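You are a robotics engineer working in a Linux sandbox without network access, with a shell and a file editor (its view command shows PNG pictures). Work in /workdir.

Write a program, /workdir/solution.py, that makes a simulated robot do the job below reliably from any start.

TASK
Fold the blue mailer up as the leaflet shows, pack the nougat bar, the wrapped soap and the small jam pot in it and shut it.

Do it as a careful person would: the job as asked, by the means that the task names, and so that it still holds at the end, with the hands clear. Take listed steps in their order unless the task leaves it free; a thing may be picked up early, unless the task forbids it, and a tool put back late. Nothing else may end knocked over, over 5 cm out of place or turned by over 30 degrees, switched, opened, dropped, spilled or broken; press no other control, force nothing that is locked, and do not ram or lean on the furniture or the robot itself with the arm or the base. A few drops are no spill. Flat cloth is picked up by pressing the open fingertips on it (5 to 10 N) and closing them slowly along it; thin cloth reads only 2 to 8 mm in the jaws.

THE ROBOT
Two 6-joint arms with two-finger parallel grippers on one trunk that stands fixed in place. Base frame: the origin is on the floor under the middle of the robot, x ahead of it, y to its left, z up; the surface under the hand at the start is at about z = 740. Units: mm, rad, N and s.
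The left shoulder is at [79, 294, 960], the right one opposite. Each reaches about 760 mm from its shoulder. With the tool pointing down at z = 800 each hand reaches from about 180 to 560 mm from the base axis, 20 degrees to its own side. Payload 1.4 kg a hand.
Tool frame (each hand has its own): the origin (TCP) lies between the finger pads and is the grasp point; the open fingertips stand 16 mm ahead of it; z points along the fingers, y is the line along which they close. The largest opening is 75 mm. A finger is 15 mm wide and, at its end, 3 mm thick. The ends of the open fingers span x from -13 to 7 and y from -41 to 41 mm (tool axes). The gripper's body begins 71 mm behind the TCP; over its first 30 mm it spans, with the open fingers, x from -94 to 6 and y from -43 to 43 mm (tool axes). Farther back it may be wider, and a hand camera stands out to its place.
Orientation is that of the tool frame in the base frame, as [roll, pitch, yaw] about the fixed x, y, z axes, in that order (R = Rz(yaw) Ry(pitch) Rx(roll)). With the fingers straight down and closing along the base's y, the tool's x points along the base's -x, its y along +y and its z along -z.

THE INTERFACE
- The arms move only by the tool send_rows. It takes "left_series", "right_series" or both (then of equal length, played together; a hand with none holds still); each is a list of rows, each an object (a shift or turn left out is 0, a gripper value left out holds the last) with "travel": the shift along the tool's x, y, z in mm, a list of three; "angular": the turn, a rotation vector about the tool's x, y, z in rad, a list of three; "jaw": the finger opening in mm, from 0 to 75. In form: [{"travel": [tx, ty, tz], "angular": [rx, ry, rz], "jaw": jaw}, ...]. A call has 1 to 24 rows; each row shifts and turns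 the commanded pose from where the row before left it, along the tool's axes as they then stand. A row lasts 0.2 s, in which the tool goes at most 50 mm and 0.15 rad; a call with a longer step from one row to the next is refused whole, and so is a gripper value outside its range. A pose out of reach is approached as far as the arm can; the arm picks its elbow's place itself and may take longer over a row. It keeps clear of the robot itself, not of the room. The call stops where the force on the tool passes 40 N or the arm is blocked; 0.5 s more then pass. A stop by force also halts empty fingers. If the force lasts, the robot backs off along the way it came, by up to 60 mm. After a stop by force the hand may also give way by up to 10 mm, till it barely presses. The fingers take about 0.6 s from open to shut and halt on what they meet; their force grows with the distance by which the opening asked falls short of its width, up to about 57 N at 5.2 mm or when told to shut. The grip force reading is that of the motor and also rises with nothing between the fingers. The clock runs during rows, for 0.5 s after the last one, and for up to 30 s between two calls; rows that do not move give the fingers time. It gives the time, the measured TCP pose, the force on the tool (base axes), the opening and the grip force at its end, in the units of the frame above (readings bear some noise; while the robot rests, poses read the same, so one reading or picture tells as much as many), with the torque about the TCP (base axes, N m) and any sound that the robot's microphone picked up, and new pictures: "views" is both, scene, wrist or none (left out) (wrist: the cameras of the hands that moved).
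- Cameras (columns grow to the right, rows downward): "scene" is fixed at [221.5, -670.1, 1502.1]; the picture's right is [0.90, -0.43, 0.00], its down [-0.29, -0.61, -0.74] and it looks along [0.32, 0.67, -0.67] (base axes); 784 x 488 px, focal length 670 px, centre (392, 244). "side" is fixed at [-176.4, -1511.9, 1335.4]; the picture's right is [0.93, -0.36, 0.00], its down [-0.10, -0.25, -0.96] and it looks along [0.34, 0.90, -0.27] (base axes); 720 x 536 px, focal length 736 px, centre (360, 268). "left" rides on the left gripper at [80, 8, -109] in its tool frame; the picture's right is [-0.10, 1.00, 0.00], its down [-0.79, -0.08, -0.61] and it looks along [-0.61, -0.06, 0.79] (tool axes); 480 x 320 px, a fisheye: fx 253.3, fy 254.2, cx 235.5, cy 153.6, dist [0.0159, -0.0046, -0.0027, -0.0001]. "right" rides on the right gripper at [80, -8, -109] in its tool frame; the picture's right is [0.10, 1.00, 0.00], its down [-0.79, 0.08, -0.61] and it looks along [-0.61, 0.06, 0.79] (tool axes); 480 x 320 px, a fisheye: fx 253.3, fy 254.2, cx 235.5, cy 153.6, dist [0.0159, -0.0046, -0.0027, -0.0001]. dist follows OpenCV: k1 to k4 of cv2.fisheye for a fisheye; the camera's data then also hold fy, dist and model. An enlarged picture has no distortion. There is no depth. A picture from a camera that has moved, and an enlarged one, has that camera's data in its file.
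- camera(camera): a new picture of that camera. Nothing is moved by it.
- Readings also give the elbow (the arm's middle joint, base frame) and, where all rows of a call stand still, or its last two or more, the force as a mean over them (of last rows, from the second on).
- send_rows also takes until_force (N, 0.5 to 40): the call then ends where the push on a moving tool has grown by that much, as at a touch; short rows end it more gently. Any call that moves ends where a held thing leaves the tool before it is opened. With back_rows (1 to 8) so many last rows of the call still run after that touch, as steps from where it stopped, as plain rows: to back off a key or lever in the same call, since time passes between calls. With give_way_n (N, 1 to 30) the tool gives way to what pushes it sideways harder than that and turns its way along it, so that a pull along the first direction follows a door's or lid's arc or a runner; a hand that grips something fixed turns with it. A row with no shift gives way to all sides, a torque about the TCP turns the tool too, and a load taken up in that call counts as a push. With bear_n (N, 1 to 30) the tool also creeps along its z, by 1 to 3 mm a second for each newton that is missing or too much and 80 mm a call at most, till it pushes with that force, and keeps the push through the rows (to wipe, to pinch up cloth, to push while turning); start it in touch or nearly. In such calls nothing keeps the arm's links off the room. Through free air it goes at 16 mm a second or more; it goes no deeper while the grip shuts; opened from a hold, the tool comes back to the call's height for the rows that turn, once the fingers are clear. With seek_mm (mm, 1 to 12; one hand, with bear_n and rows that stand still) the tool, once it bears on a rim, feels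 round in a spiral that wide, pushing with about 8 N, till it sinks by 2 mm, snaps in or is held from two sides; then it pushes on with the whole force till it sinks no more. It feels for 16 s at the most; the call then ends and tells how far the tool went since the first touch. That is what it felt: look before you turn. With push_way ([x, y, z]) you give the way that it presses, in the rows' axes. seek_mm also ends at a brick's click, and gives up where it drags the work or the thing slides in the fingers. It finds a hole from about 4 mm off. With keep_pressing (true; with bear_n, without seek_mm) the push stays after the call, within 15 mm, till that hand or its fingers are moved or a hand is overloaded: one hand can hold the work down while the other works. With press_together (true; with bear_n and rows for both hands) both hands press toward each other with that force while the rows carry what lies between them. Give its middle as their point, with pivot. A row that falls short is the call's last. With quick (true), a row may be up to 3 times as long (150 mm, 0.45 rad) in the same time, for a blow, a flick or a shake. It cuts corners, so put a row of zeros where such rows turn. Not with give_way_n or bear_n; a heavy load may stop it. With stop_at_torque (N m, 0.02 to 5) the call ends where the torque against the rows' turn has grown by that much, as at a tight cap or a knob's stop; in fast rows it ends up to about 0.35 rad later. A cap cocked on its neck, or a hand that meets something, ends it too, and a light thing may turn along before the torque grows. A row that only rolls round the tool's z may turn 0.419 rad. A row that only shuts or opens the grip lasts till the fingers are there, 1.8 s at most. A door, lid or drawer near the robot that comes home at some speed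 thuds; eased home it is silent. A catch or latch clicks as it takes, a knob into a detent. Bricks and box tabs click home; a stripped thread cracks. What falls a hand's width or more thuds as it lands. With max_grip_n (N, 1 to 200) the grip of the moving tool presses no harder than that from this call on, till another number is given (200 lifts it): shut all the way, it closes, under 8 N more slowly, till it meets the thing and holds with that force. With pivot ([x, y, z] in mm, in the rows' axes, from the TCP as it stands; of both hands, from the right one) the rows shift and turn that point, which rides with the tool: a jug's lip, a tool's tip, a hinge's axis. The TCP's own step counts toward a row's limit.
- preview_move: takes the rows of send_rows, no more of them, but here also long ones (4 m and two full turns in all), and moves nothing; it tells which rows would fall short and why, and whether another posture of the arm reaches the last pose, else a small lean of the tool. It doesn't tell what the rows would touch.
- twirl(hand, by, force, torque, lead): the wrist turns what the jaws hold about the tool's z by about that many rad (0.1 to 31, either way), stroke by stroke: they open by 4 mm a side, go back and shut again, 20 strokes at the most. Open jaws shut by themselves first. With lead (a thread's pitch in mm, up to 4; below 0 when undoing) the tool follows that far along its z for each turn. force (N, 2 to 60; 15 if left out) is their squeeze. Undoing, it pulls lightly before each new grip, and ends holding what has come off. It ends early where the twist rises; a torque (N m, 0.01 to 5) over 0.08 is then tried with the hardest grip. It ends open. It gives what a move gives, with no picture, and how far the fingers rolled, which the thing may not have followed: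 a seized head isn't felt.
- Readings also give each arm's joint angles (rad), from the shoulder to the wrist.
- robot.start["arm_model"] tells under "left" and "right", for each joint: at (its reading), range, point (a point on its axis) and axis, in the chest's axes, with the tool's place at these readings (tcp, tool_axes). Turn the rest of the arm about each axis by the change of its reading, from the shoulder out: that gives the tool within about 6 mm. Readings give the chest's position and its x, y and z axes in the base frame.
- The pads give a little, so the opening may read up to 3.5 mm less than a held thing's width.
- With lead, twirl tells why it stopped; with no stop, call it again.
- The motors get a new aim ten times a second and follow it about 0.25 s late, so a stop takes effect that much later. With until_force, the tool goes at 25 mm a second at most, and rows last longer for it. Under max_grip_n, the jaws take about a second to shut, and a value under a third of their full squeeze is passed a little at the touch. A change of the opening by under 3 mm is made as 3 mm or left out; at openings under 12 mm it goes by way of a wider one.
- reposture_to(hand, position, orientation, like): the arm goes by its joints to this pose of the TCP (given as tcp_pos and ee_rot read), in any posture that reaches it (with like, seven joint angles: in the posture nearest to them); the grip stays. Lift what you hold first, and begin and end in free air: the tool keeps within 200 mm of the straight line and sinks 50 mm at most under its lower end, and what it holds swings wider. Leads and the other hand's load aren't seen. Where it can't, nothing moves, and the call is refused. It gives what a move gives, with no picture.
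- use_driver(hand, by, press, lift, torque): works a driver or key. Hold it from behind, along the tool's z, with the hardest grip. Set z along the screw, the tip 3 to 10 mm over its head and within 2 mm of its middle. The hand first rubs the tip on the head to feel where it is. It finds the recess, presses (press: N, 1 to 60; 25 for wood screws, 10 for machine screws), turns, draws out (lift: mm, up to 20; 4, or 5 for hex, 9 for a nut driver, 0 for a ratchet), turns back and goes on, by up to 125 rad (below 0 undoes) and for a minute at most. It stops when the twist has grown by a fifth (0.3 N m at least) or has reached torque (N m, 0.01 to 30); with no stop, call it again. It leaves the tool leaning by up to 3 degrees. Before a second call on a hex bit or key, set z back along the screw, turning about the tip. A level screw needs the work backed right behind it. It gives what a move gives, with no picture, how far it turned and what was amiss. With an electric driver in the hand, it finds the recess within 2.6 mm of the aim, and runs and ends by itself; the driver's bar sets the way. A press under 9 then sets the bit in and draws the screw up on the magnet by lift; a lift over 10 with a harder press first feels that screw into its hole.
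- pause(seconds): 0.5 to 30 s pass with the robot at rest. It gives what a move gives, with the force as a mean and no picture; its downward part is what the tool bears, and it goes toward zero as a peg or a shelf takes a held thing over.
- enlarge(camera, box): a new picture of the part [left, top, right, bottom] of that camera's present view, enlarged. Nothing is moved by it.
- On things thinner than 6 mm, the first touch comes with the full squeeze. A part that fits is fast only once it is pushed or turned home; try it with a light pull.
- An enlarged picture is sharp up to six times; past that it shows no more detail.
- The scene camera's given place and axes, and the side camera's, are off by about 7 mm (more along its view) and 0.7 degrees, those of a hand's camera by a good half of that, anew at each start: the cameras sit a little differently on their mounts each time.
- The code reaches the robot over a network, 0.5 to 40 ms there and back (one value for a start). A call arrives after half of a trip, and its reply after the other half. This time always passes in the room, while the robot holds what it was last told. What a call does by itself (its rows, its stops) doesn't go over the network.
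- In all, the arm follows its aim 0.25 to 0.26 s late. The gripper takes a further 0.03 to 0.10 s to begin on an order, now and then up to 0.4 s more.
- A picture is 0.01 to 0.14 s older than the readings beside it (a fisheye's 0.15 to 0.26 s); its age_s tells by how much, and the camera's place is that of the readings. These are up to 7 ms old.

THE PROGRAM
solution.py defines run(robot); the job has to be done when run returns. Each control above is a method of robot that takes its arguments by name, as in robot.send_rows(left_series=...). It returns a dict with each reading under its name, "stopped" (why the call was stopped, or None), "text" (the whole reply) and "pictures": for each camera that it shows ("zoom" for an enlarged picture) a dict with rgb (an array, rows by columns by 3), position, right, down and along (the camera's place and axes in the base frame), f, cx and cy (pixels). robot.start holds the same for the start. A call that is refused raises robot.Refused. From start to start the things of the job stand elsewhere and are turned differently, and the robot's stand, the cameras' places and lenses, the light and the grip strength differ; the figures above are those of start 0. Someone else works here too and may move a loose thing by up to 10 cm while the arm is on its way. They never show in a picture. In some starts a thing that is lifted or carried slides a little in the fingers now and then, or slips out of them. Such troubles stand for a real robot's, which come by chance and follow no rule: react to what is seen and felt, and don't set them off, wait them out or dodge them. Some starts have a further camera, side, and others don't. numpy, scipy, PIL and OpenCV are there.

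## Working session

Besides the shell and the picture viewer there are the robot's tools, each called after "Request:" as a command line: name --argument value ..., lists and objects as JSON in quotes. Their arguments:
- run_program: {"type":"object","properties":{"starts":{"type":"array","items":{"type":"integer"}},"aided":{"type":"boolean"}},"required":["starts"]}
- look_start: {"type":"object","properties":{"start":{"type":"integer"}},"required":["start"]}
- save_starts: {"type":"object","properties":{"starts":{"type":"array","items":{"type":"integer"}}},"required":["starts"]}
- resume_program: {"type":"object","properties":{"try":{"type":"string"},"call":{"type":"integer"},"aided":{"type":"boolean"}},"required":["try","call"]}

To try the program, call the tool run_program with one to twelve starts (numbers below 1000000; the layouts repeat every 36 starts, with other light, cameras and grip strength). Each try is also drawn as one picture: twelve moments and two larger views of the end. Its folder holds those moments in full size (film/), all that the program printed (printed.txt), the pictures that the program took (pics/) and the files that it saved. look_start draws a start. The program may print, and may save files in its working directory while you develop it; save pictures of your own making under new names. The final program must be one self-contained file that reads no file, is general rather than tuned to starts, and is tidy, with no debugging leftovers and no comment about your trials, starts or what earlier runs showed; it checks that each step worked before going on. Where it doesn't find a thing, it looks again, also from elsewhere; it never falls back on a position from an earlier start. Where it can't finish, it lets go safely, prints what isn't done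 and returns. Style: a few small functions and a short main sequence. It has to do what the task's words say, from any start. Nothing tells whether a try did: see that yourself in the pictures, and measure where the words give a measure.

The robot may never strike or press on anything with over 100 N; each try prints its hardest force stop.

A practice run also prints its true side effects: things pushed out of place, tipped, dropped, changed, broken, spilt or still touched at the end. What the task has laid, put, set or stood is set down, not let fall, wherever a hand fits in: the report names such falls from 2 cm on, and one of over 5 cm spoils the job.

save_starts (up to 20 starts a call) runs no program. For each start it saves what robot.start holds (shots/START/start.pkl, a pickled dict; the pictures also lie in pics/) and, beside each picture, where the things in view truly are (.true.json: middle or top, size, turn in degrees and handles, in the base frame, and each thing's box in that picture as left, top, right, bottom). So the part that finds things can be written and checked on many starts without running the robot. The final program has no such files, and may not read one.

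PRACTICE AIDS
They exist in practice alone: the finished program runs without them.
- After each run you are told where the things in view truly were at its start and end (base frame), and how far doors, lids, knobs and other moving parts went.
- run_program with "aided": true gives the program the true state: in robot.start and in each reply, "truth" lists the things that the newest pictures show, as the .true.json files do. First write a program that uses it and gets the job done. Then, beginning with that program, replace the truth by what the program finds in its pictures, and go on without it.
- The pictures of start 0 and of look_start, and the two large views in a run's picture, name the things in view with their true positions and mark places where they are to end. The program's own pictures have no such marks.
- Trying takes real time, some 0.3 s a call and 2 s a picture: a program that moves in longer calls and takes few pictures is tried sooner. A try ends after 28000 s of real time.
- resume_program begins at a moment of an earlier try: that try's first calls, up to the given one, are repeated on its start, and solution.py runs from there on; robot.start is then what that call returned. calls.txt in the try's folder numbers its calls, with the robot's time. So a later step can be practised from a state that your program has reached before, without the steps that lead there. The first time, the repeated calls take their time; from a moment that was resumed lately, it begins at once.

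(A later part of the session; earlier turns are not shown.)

```bash
cd /workdir; cat src/a_geom.py src/b_vision.py
```

```text
"""Folds the blue mailer, packs the nougat bar, the soap and the jam pot in it and shuts it.

Lengths are in mm, angles in degrees (joints in rad) and poses are 4 x 4 matrices. The mailer's frame
has its origin in the middle of the base panel, U toward the lid, V to the left and Z up.
"""
import re

import cv2
import numpy as np
from numpy.linalg import norm
from scipy.spatial.transform import Rotation

LEFT, RIGHT = 'left', 'right'
SIDE = {LEFT: 1, RIGHT: -1}
OTHER = {LEFT: RIGHT, RIGHT: LEFT}
U, V, Z = np.eye(3)
TABLE = 740.
CARD = 2.5


class Stuck(Exception):
    """A step of the job could not be done."""


# ---------------------------------------------------------------- poses

def vec(*values):
    return np.array(values, float)


def sin(angle):
    return np.sin(np.radians(angle))


def cos(angle):
    return np.cos(np.radians(angle))


def heading(way):
    return np.degrees(np.arctan2(way[1], way[0]))


def rot(axis, angle):
    return cv2.Rodrigues(axis * np.radians(angle))[0]


def rotvec(turn):
    return Rotation.from_matrix(turn[:3, :3]).as_rotvec()


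def pose(turn=np.eye(3), place=(0, 0, 0)):
    result = np.eye(4)
    result[:3, :3], result[:3, 3] = turn, place
    return result


def shift(x=0, y=0, z=0):
    return pose(place=(x, y, z))


def inv(frame):
    return pose(frame[:3, :3].T, -frame[:3, :3].T @ frame[:3, 3])


def apply(frame, points):
    return np.asarray(points, float) @ frame[:3, :3].T + frame[:3, 3]


def about(point, axis, angle):
    turn = rot(axis, angle)
    return pose(turn, point - turn @ point)


def twist(frame):
    """A small pose as six numbers: the turn as mm of arc at 200 mm, and the shift."""
    return np.r_[200 * rotvec(frame), frame[:3, 3]]


def untwist(x):
    return pose(cv2.Rodrigues(x[:3] / 200)[0], x[3:6])


def blend(a, b, part):
    step = twist(inv(a) @ b)
    return a @ untwist(step * part)


def steps_between(a, b, step, turn):
    x = twist(inv(a) @ b)
    return max(1, int(np.ceil(max(norm(x[3:]) / step, np.degrees(norm(x[:3]) / 200) / turn))))


def on_table(x, y, yaw):
    return pose(rot(Z, yaw), (x, y, TABLE + CARD / 2))


def least_squares(residual, x, rounds):
    """Gauss-Newton; gives the solution and its information matrix."""
    for _ in range(rounds):
        r = residual(x)
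        jac = np.stack([(residual(x + .01 * d) - r) / .01 for d in np.eye(len(x))], 1)
        x = x - np.linalg.lstsq(jac, r, rcond=None)[0]
    return x, jac.T @ jac


# ---------------------------------------------------------------- the mailer's shape

def mailer_panels():
    """name: (parent, a point of the crease, the crease's axis, outline), all as in the flat blank."""
    panels = {
        'base': (None, None, None, [(-56.5, -93.3), (56.5, -93.3), (56.5, 93.3), (-56.5, 93.3)]),
        'front': ('base', -56.5 * U, V, [(-56.5, -91), (-56.5, 91), (-117.7, 91), (-117.7, 10), (-111, 8),
                                         (-107.5, 0), (-111, -8), (-117.7, -10), (-117.7, -91)]),
        'back': ('base', 56.5 * U, -V, [(56.5, -91), (117.7, -91), (117.7, 91), (56.5, 91)]),
        'lid': ('back', 117.7 * U, -V, [(117.7, -82), (227.5, -82), (227.5, 82), (117.7, 82)]),
        'tuck': ('lid', 227.5 * U, -V, [(227.5, -78), (262, -78), (270, -76), (277, -71), (281, -64), (282.5, -57),
                                        (282.5, 57), (281, 64), (277, 71), (270, 76), (262, 78), (227.5, 78)])}
    ear = [(60.3, 89.9), (115.3, 89.9), (113.5, 118), (100, 143.3), (64, 143.3), (60.3, 139.5)]
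    for hand, s in SIDE.items():
        for name, parent, crease, outline in (
                ('front ear', 'front', 89.9, [(-u, v) for u, v in ear]),
                ('back ear', 'back', 89.9, ear),
                ('outer', 'base', 93.3, [(-56.5, 93.3), (56.5, 93.3), (58, 98), (58, 154.3), (-58, 154.3), (-58, 98)]),
                ('top', hand + ' outer', 154.3, [(-54, 154.3), (54, 154.3), (54, 161.1), (-54, 161.1)]),
                ('inner', hand + ' top', 161.1, [(-54, 161.1), (54, 161.1), (51, 221.3), (-51, 221.3)]),
                ('wing', 'lid', 82, [(121, 82), (221, 82), (202.5, 135), (167, 135), (147, 122.5), (132, 108.5),
                                     (124, 96)])):
            panels[f'{hand} {name}'] = (parent, s * crease * V, s * U, [(u, s * v) for u, v in outline])
    return panels


PANELS = mailer_panels()


def panel_frames(folds):
    """Where each panel of the flat blank gets to when the creases are folded by these angles."""
    frames = {'base': np.eye(4)}
    for name, (parent, point, axis, _) in PANELS.items():
        if parent:
            frames[name] = frames[parent] @ about(point, axis, folds[name]) if name in folds else frames[parent]
    return frames


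def panel(name, **folds):
    return panel_frames(folds)[name]


def inside(outline, points):
    a = np.asarray(outline, float)
    b = np.roll(a, -1, 0)
    x, y = points[:, :1], points[:, 1:2]
    crossing = a[:, 0] + (b[:, 0] - a[:, 0]) * (y - a[:, 1]) / (b[:, 1] - a[:, 1] + 1e-12)
    return (((a[:, 1] > y) != (b[:, 1] > y)) & (x < crossing)).sum(1) % 2 == 1


def edge_points():
    """Points along all outlines: their panel, place, outward way and whether the card is cut there."""
    owner, places, ways = [], [], []
    for index, (*_, outline) in enumerate(PANELS.values()):
        corners = np.c_[outline, np.zeros(len(outline))]
        for a, b in zip(corners, np.roll(corners, -1, 0)):
            count = int(norm(b - a) // 5)
            out = np.cross(b - a, Z) / norm(b - a)
            out = -out if inside(outline, ((a + b) / 2 + .3 * out)[None])[0] else out
            owner += [index] * count
            places += [a + (b - a) * (k + .5) / count for k in range(count)]
            ways += [out] * count
    places, ways = np.array(places), np.array(ways)
    joined = np.any([inside(outline, places + .8 * ways) for *_, outline in PANELS.values()], 0)
    return np.array(owner), places, ways, ~joined


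EDGE_PANEL, EDGE_PLACE, EDGE_OUT, EDGE_CUT = edge_points()


# ---------------------------------------------------------------- seeing the mailer

def camera_pose(picture):
    return pose(np.stack([picture['right'], picture['down'], picture['along']], 1), picture['position'])


def project(picture, camera, points):
    x, y, z = np.moveaxis(apply(inv(camera), points), -1, 0)
    if picture.get('model') == 'fisheye':
        r = np.maximum(np.hypot(x, y), 1e-9)
        t = np.arctan2(r, z)
        scale = t * np.polyval([*picture['dist'][::-1], 1], t * t) / r
    else:
        scale = 1 / np.maximum(z, 1e-3)
    return np.stack([picture['cx'] + picture['f'] * x * scale,
                     picture['cy'] + picture.get('fy', picture['f']) * y * scale], -1)


def smooth(picture, sigma=.6):
    return cv2.GaussianBlur(picture['rgb'].astype('f4'), (0, 0), sigma)


def sample(image, pixels):
    pixels = np.asarray(pixels, 'f4') - .5
    return cv2.remap(image, pixels[..., 0], pixels[..., 1], cv2.INTER_LINEAR, borderMode=cv2.BORDER_REPLICATE)


def in_picture(image, pixels):
    return np.all((pixels > 2) & (pixels < vec(*image.shape[1::-1]) - 2), -1)


def blueness(colours):
    return (colours[..., 2] - colours[..., 0]) / (colours.sum(-1) + 30)


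def plan_view(picture, camera, corner, shape, cell, height):
    """The picture laid on a level grid (rows along y, columns along x), and where it covers the grid."""
    x, y = np.meshgrid(corner[0] + cell * np.arange(shape[1]), corner[1] + cell * np.arange(shape[0]))
    points = np.stack([x, y, np.full(shape, TABLE + height)], -1)
    pixels = project(picture, camera, points)
    rays = points - camera[:3, 3]
    seen = (rays @ camera[:3, 2] > .3 * norm(rays, axis=-1)) & in_picture(picture['rgb'], pixels)
    return sample(smooth(picture), pixels), seen


def find_blank(views, yaws):
    """The rough pose of the flat blank, by matching its silhouette with the blue in the pictures."""
    corner, cell = vec(-150, -850), 5
    evidence = np.zeros((300, 240), 'f4')
    for picture, camera in views:
        colours, seen = plan_view(picture, camera, corner, evidence.shape, cell, CARD)
        evidence += seen * ((blueness(colours) > .1) * 1. - (blueness(colours) < -.08))
    matches = []
    for yaw in yaws:
        shape = np.zeros((133, 133), 'u1')
        for *_, outline in PANELS.values():
            cv2.fillPoly(shape, [np.int32((outline @ rot(Z, yaw)[:2, :2].T / cell + 66) * 16)], 1, shift=4)
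        template = np.float32(2. * shape - cv2.dilate(shape, np.ones((9, 9), 'u1')))
        _, score, _, place = cv2.minMaxLoc(cv2.matchTemplate(evidence, template, cv2.TM_CCORR))
        matches.append((score / shape.sum(), *(corner + cell * (vec(*place) + 66)), yaw))
    score, *best = max(matches)
    return on_table(*best) if score > .15 else None


def first_hit(frames, eye, points):
    """For the ray from the eye to each point, the part of that way at which it first meets a panel."""
    nearest = np.full(len(points), np.inf)
    for name, frame in frames.items():
        start = apply(inv(frame), eye)
        way = apply(inv(frame), points) - start
        part = -start[2] / (way[:, 2] + 1e-9)
        hit = (part > 0) & inside(PANELS[name][3], start + way * part[:, None])
        nearest = np.where(hit, np.minimum(nearest, part), nearest)
    return nearest


def on_panels(folds, owner, points):
    frames = np.array(list(panel_frames(folds).values()))[owner]
    return np.einsum('nij,nj->ni', frames[:, :3, :3], points) + frames[:, :3, 3]


def visible_edges(picture, view, folds):
    """The edge points at which a blue face is seen to end on its brown cut or on the background."""
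    frames, eye = panel_frames(folds), view[:3, 3]
    ray = np.array([apply(inv(frame), eye) for frame in frames.values()])[EDGE_PANEL] - EDGE_PLACE
    distance = norm(ray, axis=1)
    points = EDGE_PLACE + np.sign(ray[:, 2:]) * Z * CARD / 2
    places = on_panels(folds, EDGE_PANEL, points)
    cut_pixels = CARD * (ray * EDGE_OUT).sum(1) / distance ** 2 * picture['f']
    alone = np.isinf(first_hit(frames, eye, on_panels(folds, EDGE_PANEL, points + 5 * EDGE_OUT)))
    return points, ((abs(ray[:, 2]) > .15 * distance) & (first_hit(frames, eye, places) > 1 - 1 / distance)
                    & (alone | EDGE_CUT & (cut_pixels > 1.3)) & ((places - eye) @ view[:3, 2] > .4 * distance)
                    & in_picture(picture['rgb'], project(picture, view, places)))


def find_edges(image, pixels, outward, reach):
    """Along each outward line, the nearest clear change from blue to a warm colour."""
    offsets = np.arange(-reach - 2.5, reach + 2.51, .5)
    lines = pixels[:, None] + outward[:, None] * offsets[:, None]
    colours = sample(image, lines)
    blue, valid = blueness(colours), in_picture(image, lines)
    beyond = np.minimum(blue[:, 7:-3], blue[:, 10:])
    clear = (blue[:, :-10] > .07) & (beyond < np.minimum(.02, blue[:, :-10] - .12)) & valid[:, :-10] & valid[:, 10:]
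    score = clear * np.minimum(blue[:, 3:-7] - blue[:, 7:-3], 1) * (1 - .6 * abs(offsets[5:-5]) / reach)
    best = score.argmax(1)
    level = np.take_along_axis(colours[..., 2] - colours[..., 0], best[:, None] + np.arange(11), 1)
    level = np.minimum.accumulate(level, 1)
    share = (level - level[:, -1:]) / (level[:, :1] - level[:, -1:] + 1e-6)
    return pixels + outward * (offsets[best] + .5 * (share.sum(1) - .5))[:, None], score.max(1) > .03


def fit_mailer(picture, view, folds, spread, loose, reaches=(18, 12, 8, 5, 3, 3)):
    """Refines the camera's pose in the mailer's frame and the loose folds, by the edges in one picture.

    spread says how far the mailer's pose may be off (as a twist), loose the same for each fold.
    Gives the number of edge points that agree, the view, the folds and the view's information matrix.
    """
    image, names, x = smooth(picture), list(loose), np.zeros(6 + len(loose))

    def state(x):
        return view @ untwist(x), {**folds, **{n: folds.get(n, 0) + d for n, d in zip(names, x[6:])}}

    def pixels(x, owner, points):
        camera, angles = state(x)
        return project(picture, camera, on_panels(angles, owner, points))

    for reach in reaches:
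        points, seen = visible_edges(picture, *state(x))
        owner, points, out = EDGE_PANEL[seen], points[seen], EDGE_OUT[seen]
        if len(points) < 25:
            return 0, view, folds, None
        here = pixels(x, owner, points)
        normal = (pixels(x, owner, points + np.cross(out, Z)) - here)[:, ::-1] * (1, -1)
        normal *= np.sign(((pixels(x, owner, points + out) - here) * normal).sum(1))[:, None]
        normal /= norm(normal, axis=1)[:, None] + 1e-9
        targets, found = find_edges(image, here, normal, reach)

        def error(x):
            return ((pixels(x, owner, points) - targets) * normal).sum(1)[found]

        def prior(x):
            return np.r_[twist(view @ inv(state(x)[0])) / spread, x[6:] / vec(*loose.values())]

        for _ in range(3):
            weight = 1 / np.hypot(1, error(x) / max(.6, reach / 5)) ** 1.5
            x, information = least_squares(lambda x: np.r_[weight * error(x), 2 * prior(x)], x, 1)
    return (abs(error(x)) < 1).sum(), *state(x), information[:6, :6]


def find_tips(picture, camera, opening):
    """How far the fingertips, seen against the blue card, lie from their nominal places (tool axes)."""
    blue, found = blueness(smooth(picture, 1)), []
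    tips = np.array([(5, s * (opening / 2 + 1.5), 13.6) for s in (-1, 1)])
    for column, row in project(picture, camera, tips).astype(int):
        left, top = max(0, column - 55), max(0, row - 55)
        window = blue[top:row + 75, left:column + 55]
        dark = np.uint8(window < .55 * np.median(window[:12]))
        labels = cv2.connectedComponents(cv2.morphologyEx(dark, cv2.MORPH_OPEN, np.ones((3, 3), 'u1')))[1]
        if not labels[-1].any():
            return None
        rows, columns = np.nonzero(labels == np.bincount(labels[-1])[1:].argmax() + 1)
        found.append((left + columns[rows < rows.min() + 5].mean() + .5, top + rows.min()))

    def error(x):
        return (project(picture, camera, tips + x) - found).ravel()

    offset = least_squares(error, np.zeros(3), 3)[0]
    return offset if abs(error(offset)).max() < 3 and norm(offset) < 14 else None
```

```bash
cd /workdir; cat src/c_robot.py dev/hooks.py
```

```text
# ---------------------------------------------------------------- the arms

TIP = vec(-1.5, 0, 16)
SAG = np.radians([0, .06, 0, .46, .3, 0])
GIVE = SAG + 1 / vec(200, 280, 240, 20, 14, 10)
FLAW_SPREAD = np.r_[200 * np.radians([.5, .7, .7, 3, 2, 4]), [1] * 3, [6] * 3, [1.4] * 3, [10] * 3]
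SIX = [0, 1, 3, 4, 5, 6]


class Blocked(Stuck):
    """A move was stopped by force."""


def read_pose(reply, hand):
    return pose(Rotation.from_euler('xyz', reply[hand + '_ee_rot']).as_matrix(), reply[hand + '_tcp_pos'])


def read_joints(reply, hand):
    return np.array(reply[hand + '_joint angles'])[SIX]


def facing(way, camera_side):
    """The tool's axes with the fingers along way and the camera toward camera_side."""
    z = way / norm(way)
    y = np.cross(z, camera_side) / norm(np.cross(z, camera_side))
    return np.stack([np.cross(y, z), y, z], 1)


def leaning(azimuth, lean=0, tilt=0, roll=0):
    """The tool's axes, pointing down and by lean toward azimuth, with the camera behind."""
    return rot(Z, azimuth) @ rot(V, -lean) @ rot(U, tilt) @ rot(Z, roll) @ facing(-Z, -U)


def tool_at(axes, place, point=TIP):
    """The tool's pose that brings its point to the place."""
    return pose(axes, np.asarray(place, float) - axes @ point)


def fingertip(side, opening):
    return TIP + side * opening / 2 * V


class Arm:
    """An arm's kinematics, the flaws of its readings (joints, camera, shoulder) and its present aim."""

    def __init__(self, start, hand):
        model, chest = start['arm_model'][hand], np.array(start['chest position'])
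        self.rest, self.limits = np.array(model['at'])[SIX], np.array(model['range'])[SIX]
        self.points, self.axes = np.array(model['point'])[SIX] + chest, np.array(model['axis'])[SIX]
        self.axes /= norm(self.axes, axis=1)[:, None]
        self.tool = pose(Rotation.from_matrix(np.array(model['tool_axes']).T).as_matrix(), model['tcp'] + chest)
        self.hand, self.flaws, self.tip_offset = hand, np.zeros(18), np.zeros(3)
        self.mount = inv(read_pose(start, hand)) @ camera_pose(start['pictures'][hand])
        self.goal, self.push = read_pose(start, hand), np.zeros(3)
        self.sent, self.joints = self.goal, read_joints(start, hand)

    def forward(self, joints):
        """The tool's pose, and a point and the way of each joint's axis."""
        frame, points, axes = np.eye(4), [], []
        for point, axis, angle in zip(self.points, self.axes, np.degrees(joints - self.rest)):
            points.append(apply(frame, point))
            axes.append(frame[:3, :3] @ axis)
            frame = frame @ about(point, axis, angle)
        return frame @ self.tool, np.array(points), np.array(axes)

    def inverse(self, target, joints):
        for _ in range(30):
            tool, points, axes = self.forward(joints)
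            error = np.r_[target[:3, 3] - tool[:3, 3], 200 * rotvec(target @ inv(tool))]
            if norm(error) < .05:
                break
            jac = np.vstack([np.cross(axes, tool[:3, 3] - points).T, 200 * axes.T])
            change = np.linalg.solve(jac.T @ jac + 25 * np.eye(6), jac.T @ error)
            joints = np.clip(joints + change * min(1, .5 / (abs(change).max() + 1e-9)), *self.limits.T)
        return joints, norm(error)

    def sagged(self, joints):
        """The joints' angles with the wrist's bending under the hand's weight."""
        tool, points, axes = self.forward(joints)
        moment = .7 * apply(tool, (-44, 0, -100)) + .35 * points[5] + .45 * points[4] - 1.5 * points
        return joints + SAG * (np.cross(moment, -9.81e-3 * Z) * axes).sum(1)

    def true_camera(self, sagged, carried, flaws):
        wrist = self.forward(sagged + flaws[:6] / 200)[0]
        shoulder = shift(*self.points[0]) @ untwist(flaws[12:]) @ shift(*-self.points[0])
        return shoulder @ wrist @ carried @ untwist(flaws[6:12])

    def true_tool(self, joints, read=None):
        carried = self.mount if read is None else inv(self.forward(joints)[0]) @ read @ self.mount
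        return self.true_camera(self.sagged(joints), carried, self.flaws) @ inv(self.mount) @ shift(*self.tip_offset)

    def command(self, goal, push, joints):
        """The pose to ask for so that the tool truly is at the goal and pushes there with that force."""
        asked = goal
        for _ in range(3):
            joints, miss = self.inverse(asked, joints)
            tool, points, axes = self.forward(joints)
            asked = goal @ inv(self.true_tool(joints)) @ tool
        torques = np.cross(axes, apply(tool, TIP) - points) @ push / 1000
        return self.forward(joints + GIVE * torques)[0] @ inv(tool) @ asked, joints, miss

    def bearing(self, place):
        return heading(place[:2] - self.points[0, :2])

    def ease(self, goals):
        """How far these poses keep from the joints' ends and from the trunk; below 0 they are out of reach."""
        joints, worst = vec(-np.radians(self.bearing(goals[0][:3, 3])), 1, 1.2, .5, 1.57, 0), 1
        for goal in goals:
            _, joints, miss = self.command(goal, np.zeros(3), joints)
            room = min(apply(goal, (0, 0, -240))[0] - 125, (goal @ self.mount)[0, 3] - 170)
            worst = min(worst, room / 150, abs(joints[:, None] - self.limits).min() - miss / 50)
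        return worst


class Bot:
    """The robot, with what it knows of the mailer: its pose (box) and the angles of its creases (folds)."""

    def __init__(self, robot):
        self.robot, self.reply = robot, robot.start
        self.arms = {hand: Arm(robot.start, hand) for hand in SIDE}
        self.box, self.folds, self.clicks = np.eye(4), {}, 0

    def opening(self, hand):
        return self.reply[hand + '_grip_width']

    def measured(self, hand):
        return self.arms[hand].true_tool(read_joints(self.reply, hand), read_pose(self.reply, hand))

    def aim(self, hand):
        """The hand's present aim in the mailer's frame."""
        return inv(self.box) @ self.arms[hand].goal

    def move(self, hand, *goals, **how):
        """Like go, with the poses in the mailer's frame."""
        self.go(hand, *[self.box @ goal for goal in goals], **how)

    def go(self, hand, *goals, jaw=None, push=(0, 0, 0), step=40, turn=7, **options):
        """Moves through true poses; jaw is one opening or one for each pose, push a force in the mailer's axes."""
        arm, way = self.arms[hand], []
        goals, push = goals or [arm.goal], self.box[:3, :3] @ push
        jaws = np.broadcast_to(np.array(jaw, float), len(goals))
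        for k, goal in enumerate(goals):
            count = max(steps_between(arm.goal, goal, step, turn), 1 + (not way and norm(push - arm.push) > 1))
            for part in np.arange(1, count + 1) / count:
                way.append((blend(arm.goal, goal, part), jaws[k] * part + jaws[max(k - 1, 0)] * (1 - part)))
            arm.goal = goal
        ticks = []
        for k, (goal, opening) in enumerate(way):
            force = arm.push + (push - arm.push) * min(1, (k + 1) / min(len(way), 3))
            asked, arm.joints, _ = arm.command(goal, force, arm.joints)
            ticks.append((asked, opening))
        arm.push = push
        self.send(hand, ticks, options)

    def send(self, hand, ticks, options, again=2):
        """Sends commanded poses with their openings, and goes on after a stop that was not by force."""
        arm, other, played, rows = self.arms[hand], self.arms[OTHER[hand]], [], []
        while ticks and len(rows) < 24:
            target, opening = ticks[0]
            count = steps_between(arm.sent, target, 49, 8.3)
            played.append((blend(arm.sent, target, 1 / count), opening))
            step, arm.sent = inv(arm.sent) @ played[-1][0], played[-1][0]
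            rows.append({'travel': step[:3, 3].tolist(), 'angular': rotvec(step).tolist()})
            if not np.isnan(opening):
                rows[-1]['jaw'] = float(np.clip(opening, 0, 75))
            ticks = ticks[count == 1:]
        self.reply = self.robot.send_rows(**{hand + '_series': rows}, **options)
        text, stopped = self.reply['text'], self.reply['stopped']
        self.clicks += sum(line.count('click') for line in text.splitlines() if line.startswith('heard'))
        if stopped or 'out of reach' in text:
            arm.sent = read_pose(self.reply, hand)
            ticks = played[int(re.findall(r'row (\d+)', stopped or '')[0]) - 1 if 'row' in str(stopped) else -1:] + ticks
            again -= 1
        if stopped:
            held, other.sent = other.sent, read_pose(self.reply, other.hand)
            if 'left the tool' not in stopped:
                for each in arm, other:
                    each.goal, each.push = self.measured(each.hand), np.zeros(3)
                    each.joints = read_joints(self.reply, each.hand)
                raise Blocked(f'the {hand} hand met something')
            self.send(other.hand, [(held, np.nan)], {}, 0)
        if ticks and again >= 0:
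            self.send(hand, ticks, options, again)

    def park(self, hand, **how):
        self.go(hand, tool_at(leaning(0), (285, SIDE[hand] * 330, 950)), **how)

    def photograph(self, hand):
        """A picture from the hand's camera, with that camera's true pose."""
        arm, joints = self.arms[hand], read_joints(self.reply, hand)
        picture = self.robot.camera(camera=hand)['pictures'][hand]
        carried = inv(arm.forward(joints)[0]) @ camera_pose(picture)
        return picture, arm.true_camera(arm.sagged(joints), carried, arm.flaws)

    def look(self, hand, loose={}, slack=5, level=True):
        """Brings the mailer's pose and the loose folds up to date from the hand's camera."""
        picture, camera = self.photograph(hand)
        box = on_table(*self.box[:2, 3], heading(self.box[:, 0])) if level else self.box
        spread = vec(2, 2, 2 * slack, slack, slack, 1.5) if level else np.full(6, slack)
        starts = [(box, self.folds)] + [(box, {**self.folds, name: self.folds.get(name, 0) + s * loose[name]})
                                        for name in loose for s in (-1, 1) if loose[name] >= 8]
        if 'back' not in self.folds and level:
            found = find_blank([(picture, camera)], heading(box[:, 0]) + np.arange(-24, 25, 3))
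            starts += [] if found is None else [(found, self.folds)]
        count, view, folds, _ = max((fit_mailer(picture, inv(box) @ camera, folds, spread, loose)
                                     for box, folds in starts), key=lambda fit: fit[0])
        if count >= 35:
            self.box, self.folds = camera @ inv(view), folds
        return count >= 35


# ---------------------------------------------------------------- calibration

def measure_blank(bot, hand, sights):
    """Fits the flat blank in the hand's picture and adds that sight to the list."""
    arm, joints = bot.arms[hand], read_joints(bot.reply, hand)
    picture, camera = bot.photograph(hand)
    found = find_blank([(picture, camera)], heading(bot.box[:, 0]) + np.arange(-24, 25, 2))
    count, view, _, information = max((fit_mailer(picture, inv(box) @ camera, {}, np.full(6, 100), {})
                                       for box in (bot.box, found) if box is not None), key=lambda fit: fit[0])
    if count >= 60:
        doubt = .4 * np.linalg.inv(information) + np.diag([.6] * 3 + [.7] * 3) ** 2
        carried = inv(arm.forward(joints)[0]) @ camera_pose(picture)
        sights.append((hand, arm.sagged(joints), carried, view, np.linalg.cholesky(np.linalg.inv(doubt)).T))


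def solve_flaws(bot, sights):
    """Finds the blank's pose and both arms' flaws from all sights; gives the worst sight's misfit."""
    def unpack(x):
        return on_table(x[0], x[1], x[2] / 3), {LEFT: x[3:21], RIGHT: x[21:]}

    def residual(x):
        box, flaws = unpack(x)
        misfits = [weight @ twist(inv(box @ view) @ bot.arms[hand].true_camera(sagged, carried, flaws[hand]))
                   for hand, sagged, carried, view, weight in sights]
        return np.concatenate([x[3:] / np.tile(FLAW_SPREAD, 2)] + misfits)

    x = np.r_[bot.box[:2, 3], 3 * heading(bot.box[:, 0]), bot.arms[LEFT].flaws, bot.arms[RIGHT].flaws]
    x = least_squares(residual, x, 2)[0]
    bot.box, flaws = unpack(x)
    for hand in SIDE:
        bot.arms[hand].flaws = flaws[hand]
    return norm(residual(x)[36:].reshape(-1, 6), axis=1).max(initial=0)


def survey_blank(bot, hand, sights):
    """Looks at the blank in several postures, last from so near that the fingertips show against it."""
    arm = bot.arms[hand]
    for lean, tilt, roll, height in ((10, 0, 0, 170), (10, 20, 70, 120), (35, 0, 60, 130), (40, -15, -10, 90),
                                     (30, 10, -70, 130), (0, -20, -70, 110), (0, 0, 0, 70)):
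        middle = apply(bot.box, 30 * U)
        turns = [leaning(arm.bearing(middle), lean + extra, tilt, roll) for extra in sorted(range(-30, 45, 5), key=abs)]
        goals = [pose(axes, middle + height * (Z - axes[:, 2] * (1, 1, 0))) for axes in turns]
        goal = next((goal for goal in goals if arm.ease([goal]) > .08), None)
        if goal is not None:
            bot.go(hand, goal, goal, jaw=75)
            measure_blank(bot, hand, sights)
            if solve_flaws(bot, sights) > 9:
                return False
    picture = bot.robot.enlarge(camera=hand, box=[150, 90, 330, 170])['pictures']['zoom']
    offset = find_tips(picture, inv(read_pose(bot.reply, hand)) @ camera_pose(picture), bot.opening(hand))
    if offset is not None:
        arm.tip_offset = offset
    return offset is not None and sum(sight[0] == hand for sight in sights) >= 6


def calibrate(bot):
    """Learns where the hands truly are, with the flat blank as the target; starts anew if that was moved."""
    views = [(picture, camera_pose(picture)) for picture in bot.robot.start['pictures'].values()]
    for _ in range(3):
        found, sights = find_blank(views, range(-90, 91, 3)), []
        if found is not None:
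            bot.box = found
            for hand in SIDE:
                measure_blank(bot, hand, sights)
            solve_flaws(bot, sights)
            bot.park(LEFT)
            if survey_blank(bot, RIGHT, sights):
                bot.park(RIGHT)
                if survey_blank(bot, LEFT, sights):
                    bot.park(LEFT)
                    return
        for hand in SIDE:
            bot.arms[hand].flaws = np.zeros(18)
            bot.go(hand, tool_at(leaning(-20 * SIDE[hand]), (320, SIDE[hand] * 170, 950)))
        views = [bot.photograph(hand) for hand in SIDE]
    raise Stuck('the flat mailer was not found')



# ======================= dev hooks
import pickle,sys,traceback
np.set_printoptions(precision=1,suppress=True,linewidth=200)
LOG=open('log.txt','w'); DEV={'n':0,'k':0,'truth':{}}
def log(*a): print(*a,file=LOG,flush=True)
def _short(n): return ''.join(w[0] for w in n.split()[2:])
def truth(r):
    for t in r.get('truth',[]): DEV['truth'][t['name']]=t
    T=r.get('truth',[])
    return ' '.join(f"{_short(t['name'])}={t['now']:.0f}" for t in T if 'now' in t and abs(t['now'])>3.5 and not 87.5<t['now']<92)+' '+' '.join(f"[{t['centre'][0]:.0f},{t['centre'][1]:.0f},{t['centre'][2]-741:.0f}] y{(t['yaw']+270)%360-180:.0f} t{t['tilt']}" for t in T if t['name']=='blue mailer')
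class Counter:
    def __init__(s,r): s.r=r; s.start=r.start; s.Refused=r.Refused
    def __getattr__(s,k):
        def f(**kw):
            DEV['n']+=1; r=getattr(s.r,k)(**kw); DEV['last']=r
            if k=='send_rows':
                x=[l for l in r['text'].split('\n') if any(w in l for w in('heard','stopped','out of reach'))]
                if x: log('   TEXT',DEV['n'],' | '.join(x)[:150])
            return r
        return f
def _caller():
    f=sys._getframe(2)
    while f.f_code.co_name in('move','go','park','shut','<listcomp>'): f=f.f_back
    return f.f_code.co_name
_go=Bot.go
def go(s,h,*g,**k):
    try: _go(s,h,*g,**k)
    finally:
        Bi=inv(s.box); G=s.arms[h].goal; r=s.reply; I=lambda v:','.join(f'{x:.0f}' for x in v)
        log(DEV['n'],h[0],f"{r['clock']:.0f}",_caller(),'to',I(apply(Bi@G,TIP)),'e',I(Bi[:3,:3]@(apply(s.measured(h),TIP)-apply(G,TIP))),'F',I(Bi[:3,:3]@r[h+'_contact_force']),'w',r[h+'_grip_width'],'|',truth(r))
Bot.go=go
_photo=Bot.photograph
def photograph(s,h): DEV['pic']=_photo(s,h); return DEV['pic']
Bot.photograph=photograph
def overlay(pic,view,folds,k=2):
    im=cv2.resize(pic['rgb'][...,::-1],None,fx=k,fy=k,interpolation=cv2.INTER_CUBIC); im=np.uint8(255*(im/255)**.75)
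    P,seen=visible_edges(pic,view,folds)
    for u,v in project(pic,view,on_panels(folds,EDGE_PANEL[seen],P[seen]))*k: cv2.circle(im,(int(u),int(v)),1,(0,255,0),-1)
    return im
_fit=fit_mailer
def fit_mailer(*a,**k):
    r=_fit(*a,**k); DEV.setdefault('fits',[]).append(r[0]); return r
_look=Bot.look
def look(s,h,loose={},*a,**k):
    box,folds=s.box,dict(s.folds); DEV['fits']=[]; ok=_look(s,h,loose,*a,**k); pic,cam=DEV['pic']; DEV['k']+=1; T=DEV['last'].get('truth',[])
    cv2.imwrite(f"s{DEV['k']:03d}.png",overlay(pic,inv(s.box)@cam,s.folds)); pickle.dump((pic,cam,box,folds,loose,a,k,T),open(f"look{DEV['k']:03d}.pkl",'wb'))
    tr={t['name'][12:].replace(' wall','').replace('lid wing','wing').replace(' flap',''):t['now'] for t in T if 'now' in t}
    log('  LOOK',DEV['k'],h[0],_caller(),f"n={max(DEV['fits'])}/{visible_edges(pic,inv(s.box)@cam,s.folds)[1].sum()}",'d',twist(inv(box)@s.box).round(0),f'box {s.box[0,3]:.0f},{s.box[1,3]:.0f},{heading(s.box[:,0]):.1f}',' '.join(f"{_short('a b '+n)}={s.folds.get(n,0):.1f}({tr.get(n,'?')})" for n in loose),'|',truth(DEV['last']).split('[')[-1] if T else '')
    return ok
Bot.look=look
_solve=solve_flaws
def solve_flaws(b,sights): r=_solve(b,sights); log('  cal',len(sights),round(r,1)); return r
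def save(b,name,**extra):
    pickle.dump(({h:a.__dict__ for h,a in b.arms.items()},{k:v for k,v in b.__dict__.items() if k not in('robot','reply','arms')},DEV['n'],extra),open(name+'.pkl','wb')); log('SAVED',name,'at call',DEV['n'])
def load(robot,path):
    A,rest,DEV['n'],extra=pickle.load(open('/workdir/runs/'+path+'.pkl','rb')); b=Bot.__new__(Bot); b.__dict__.update(rest); b.robot=Counter(robot); b.reply=robot.start; b.arms={}; b.extra=extra
    for h,d in A.items(): b.arms[h]=Arm.__new__(Arm); b.arms[h].__dict__.update(d)
    return b
def snap(b,cam='side',half=170,at=(0,0,60)):
    cams=DEV.setdefault('cams',{})
    if cam not in cams:
        try: cams[cam]=b.robot.camera(camera=cam)['pictures'][cam]
        except Exception: DEV['n']-=1; return snap(b,'scene',half,at)
    c=cams[cam]; P=apply(b.box,at); u,v=project(c,camera_pose(c),P); k=half*c['f']/norm(P-c['position']); H,W=c['rgb'].shape[:2]
    r=b.robot.enlarge(camera=cam,box=[max(0,int(u-k*W/H)),max(0,int(v-k)),min(W,int(u+k*W/H)),min(H,int(v+k))])
    DEV['k']+=1; cv2.imwrite(f"s{DEV['k']:03d}.png",r['pictures']['zoom']['rgb'][...,::-1]); log('   SNAP',DEV['k'],truth(r))
def _stage(name):
    f=globals()[name]
    def g(b,*a,**k):
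        save(b,'_'.join([name]+[x for x in a if isinstance(x,str)]).replace(' ','_'),args=a)
        try: return f(b,*a,**k)
        except Exception as e:
            if not getattr(e,'seen',0): e.seen=1; log('FAIL',repr(e) if isinstance(e,Stuck) else traceback.format_exc())
            raise
    globals()[name]=g
for _n in('take_front_wall','crease_walls','lay_down','fold_ears','press_ears','pinch_ears','raise_side','lock_side','pack_goods','pack','shut_mailer','fold_tuck','lower_lid'):
    if _n in globals(): _stage(_n)
```

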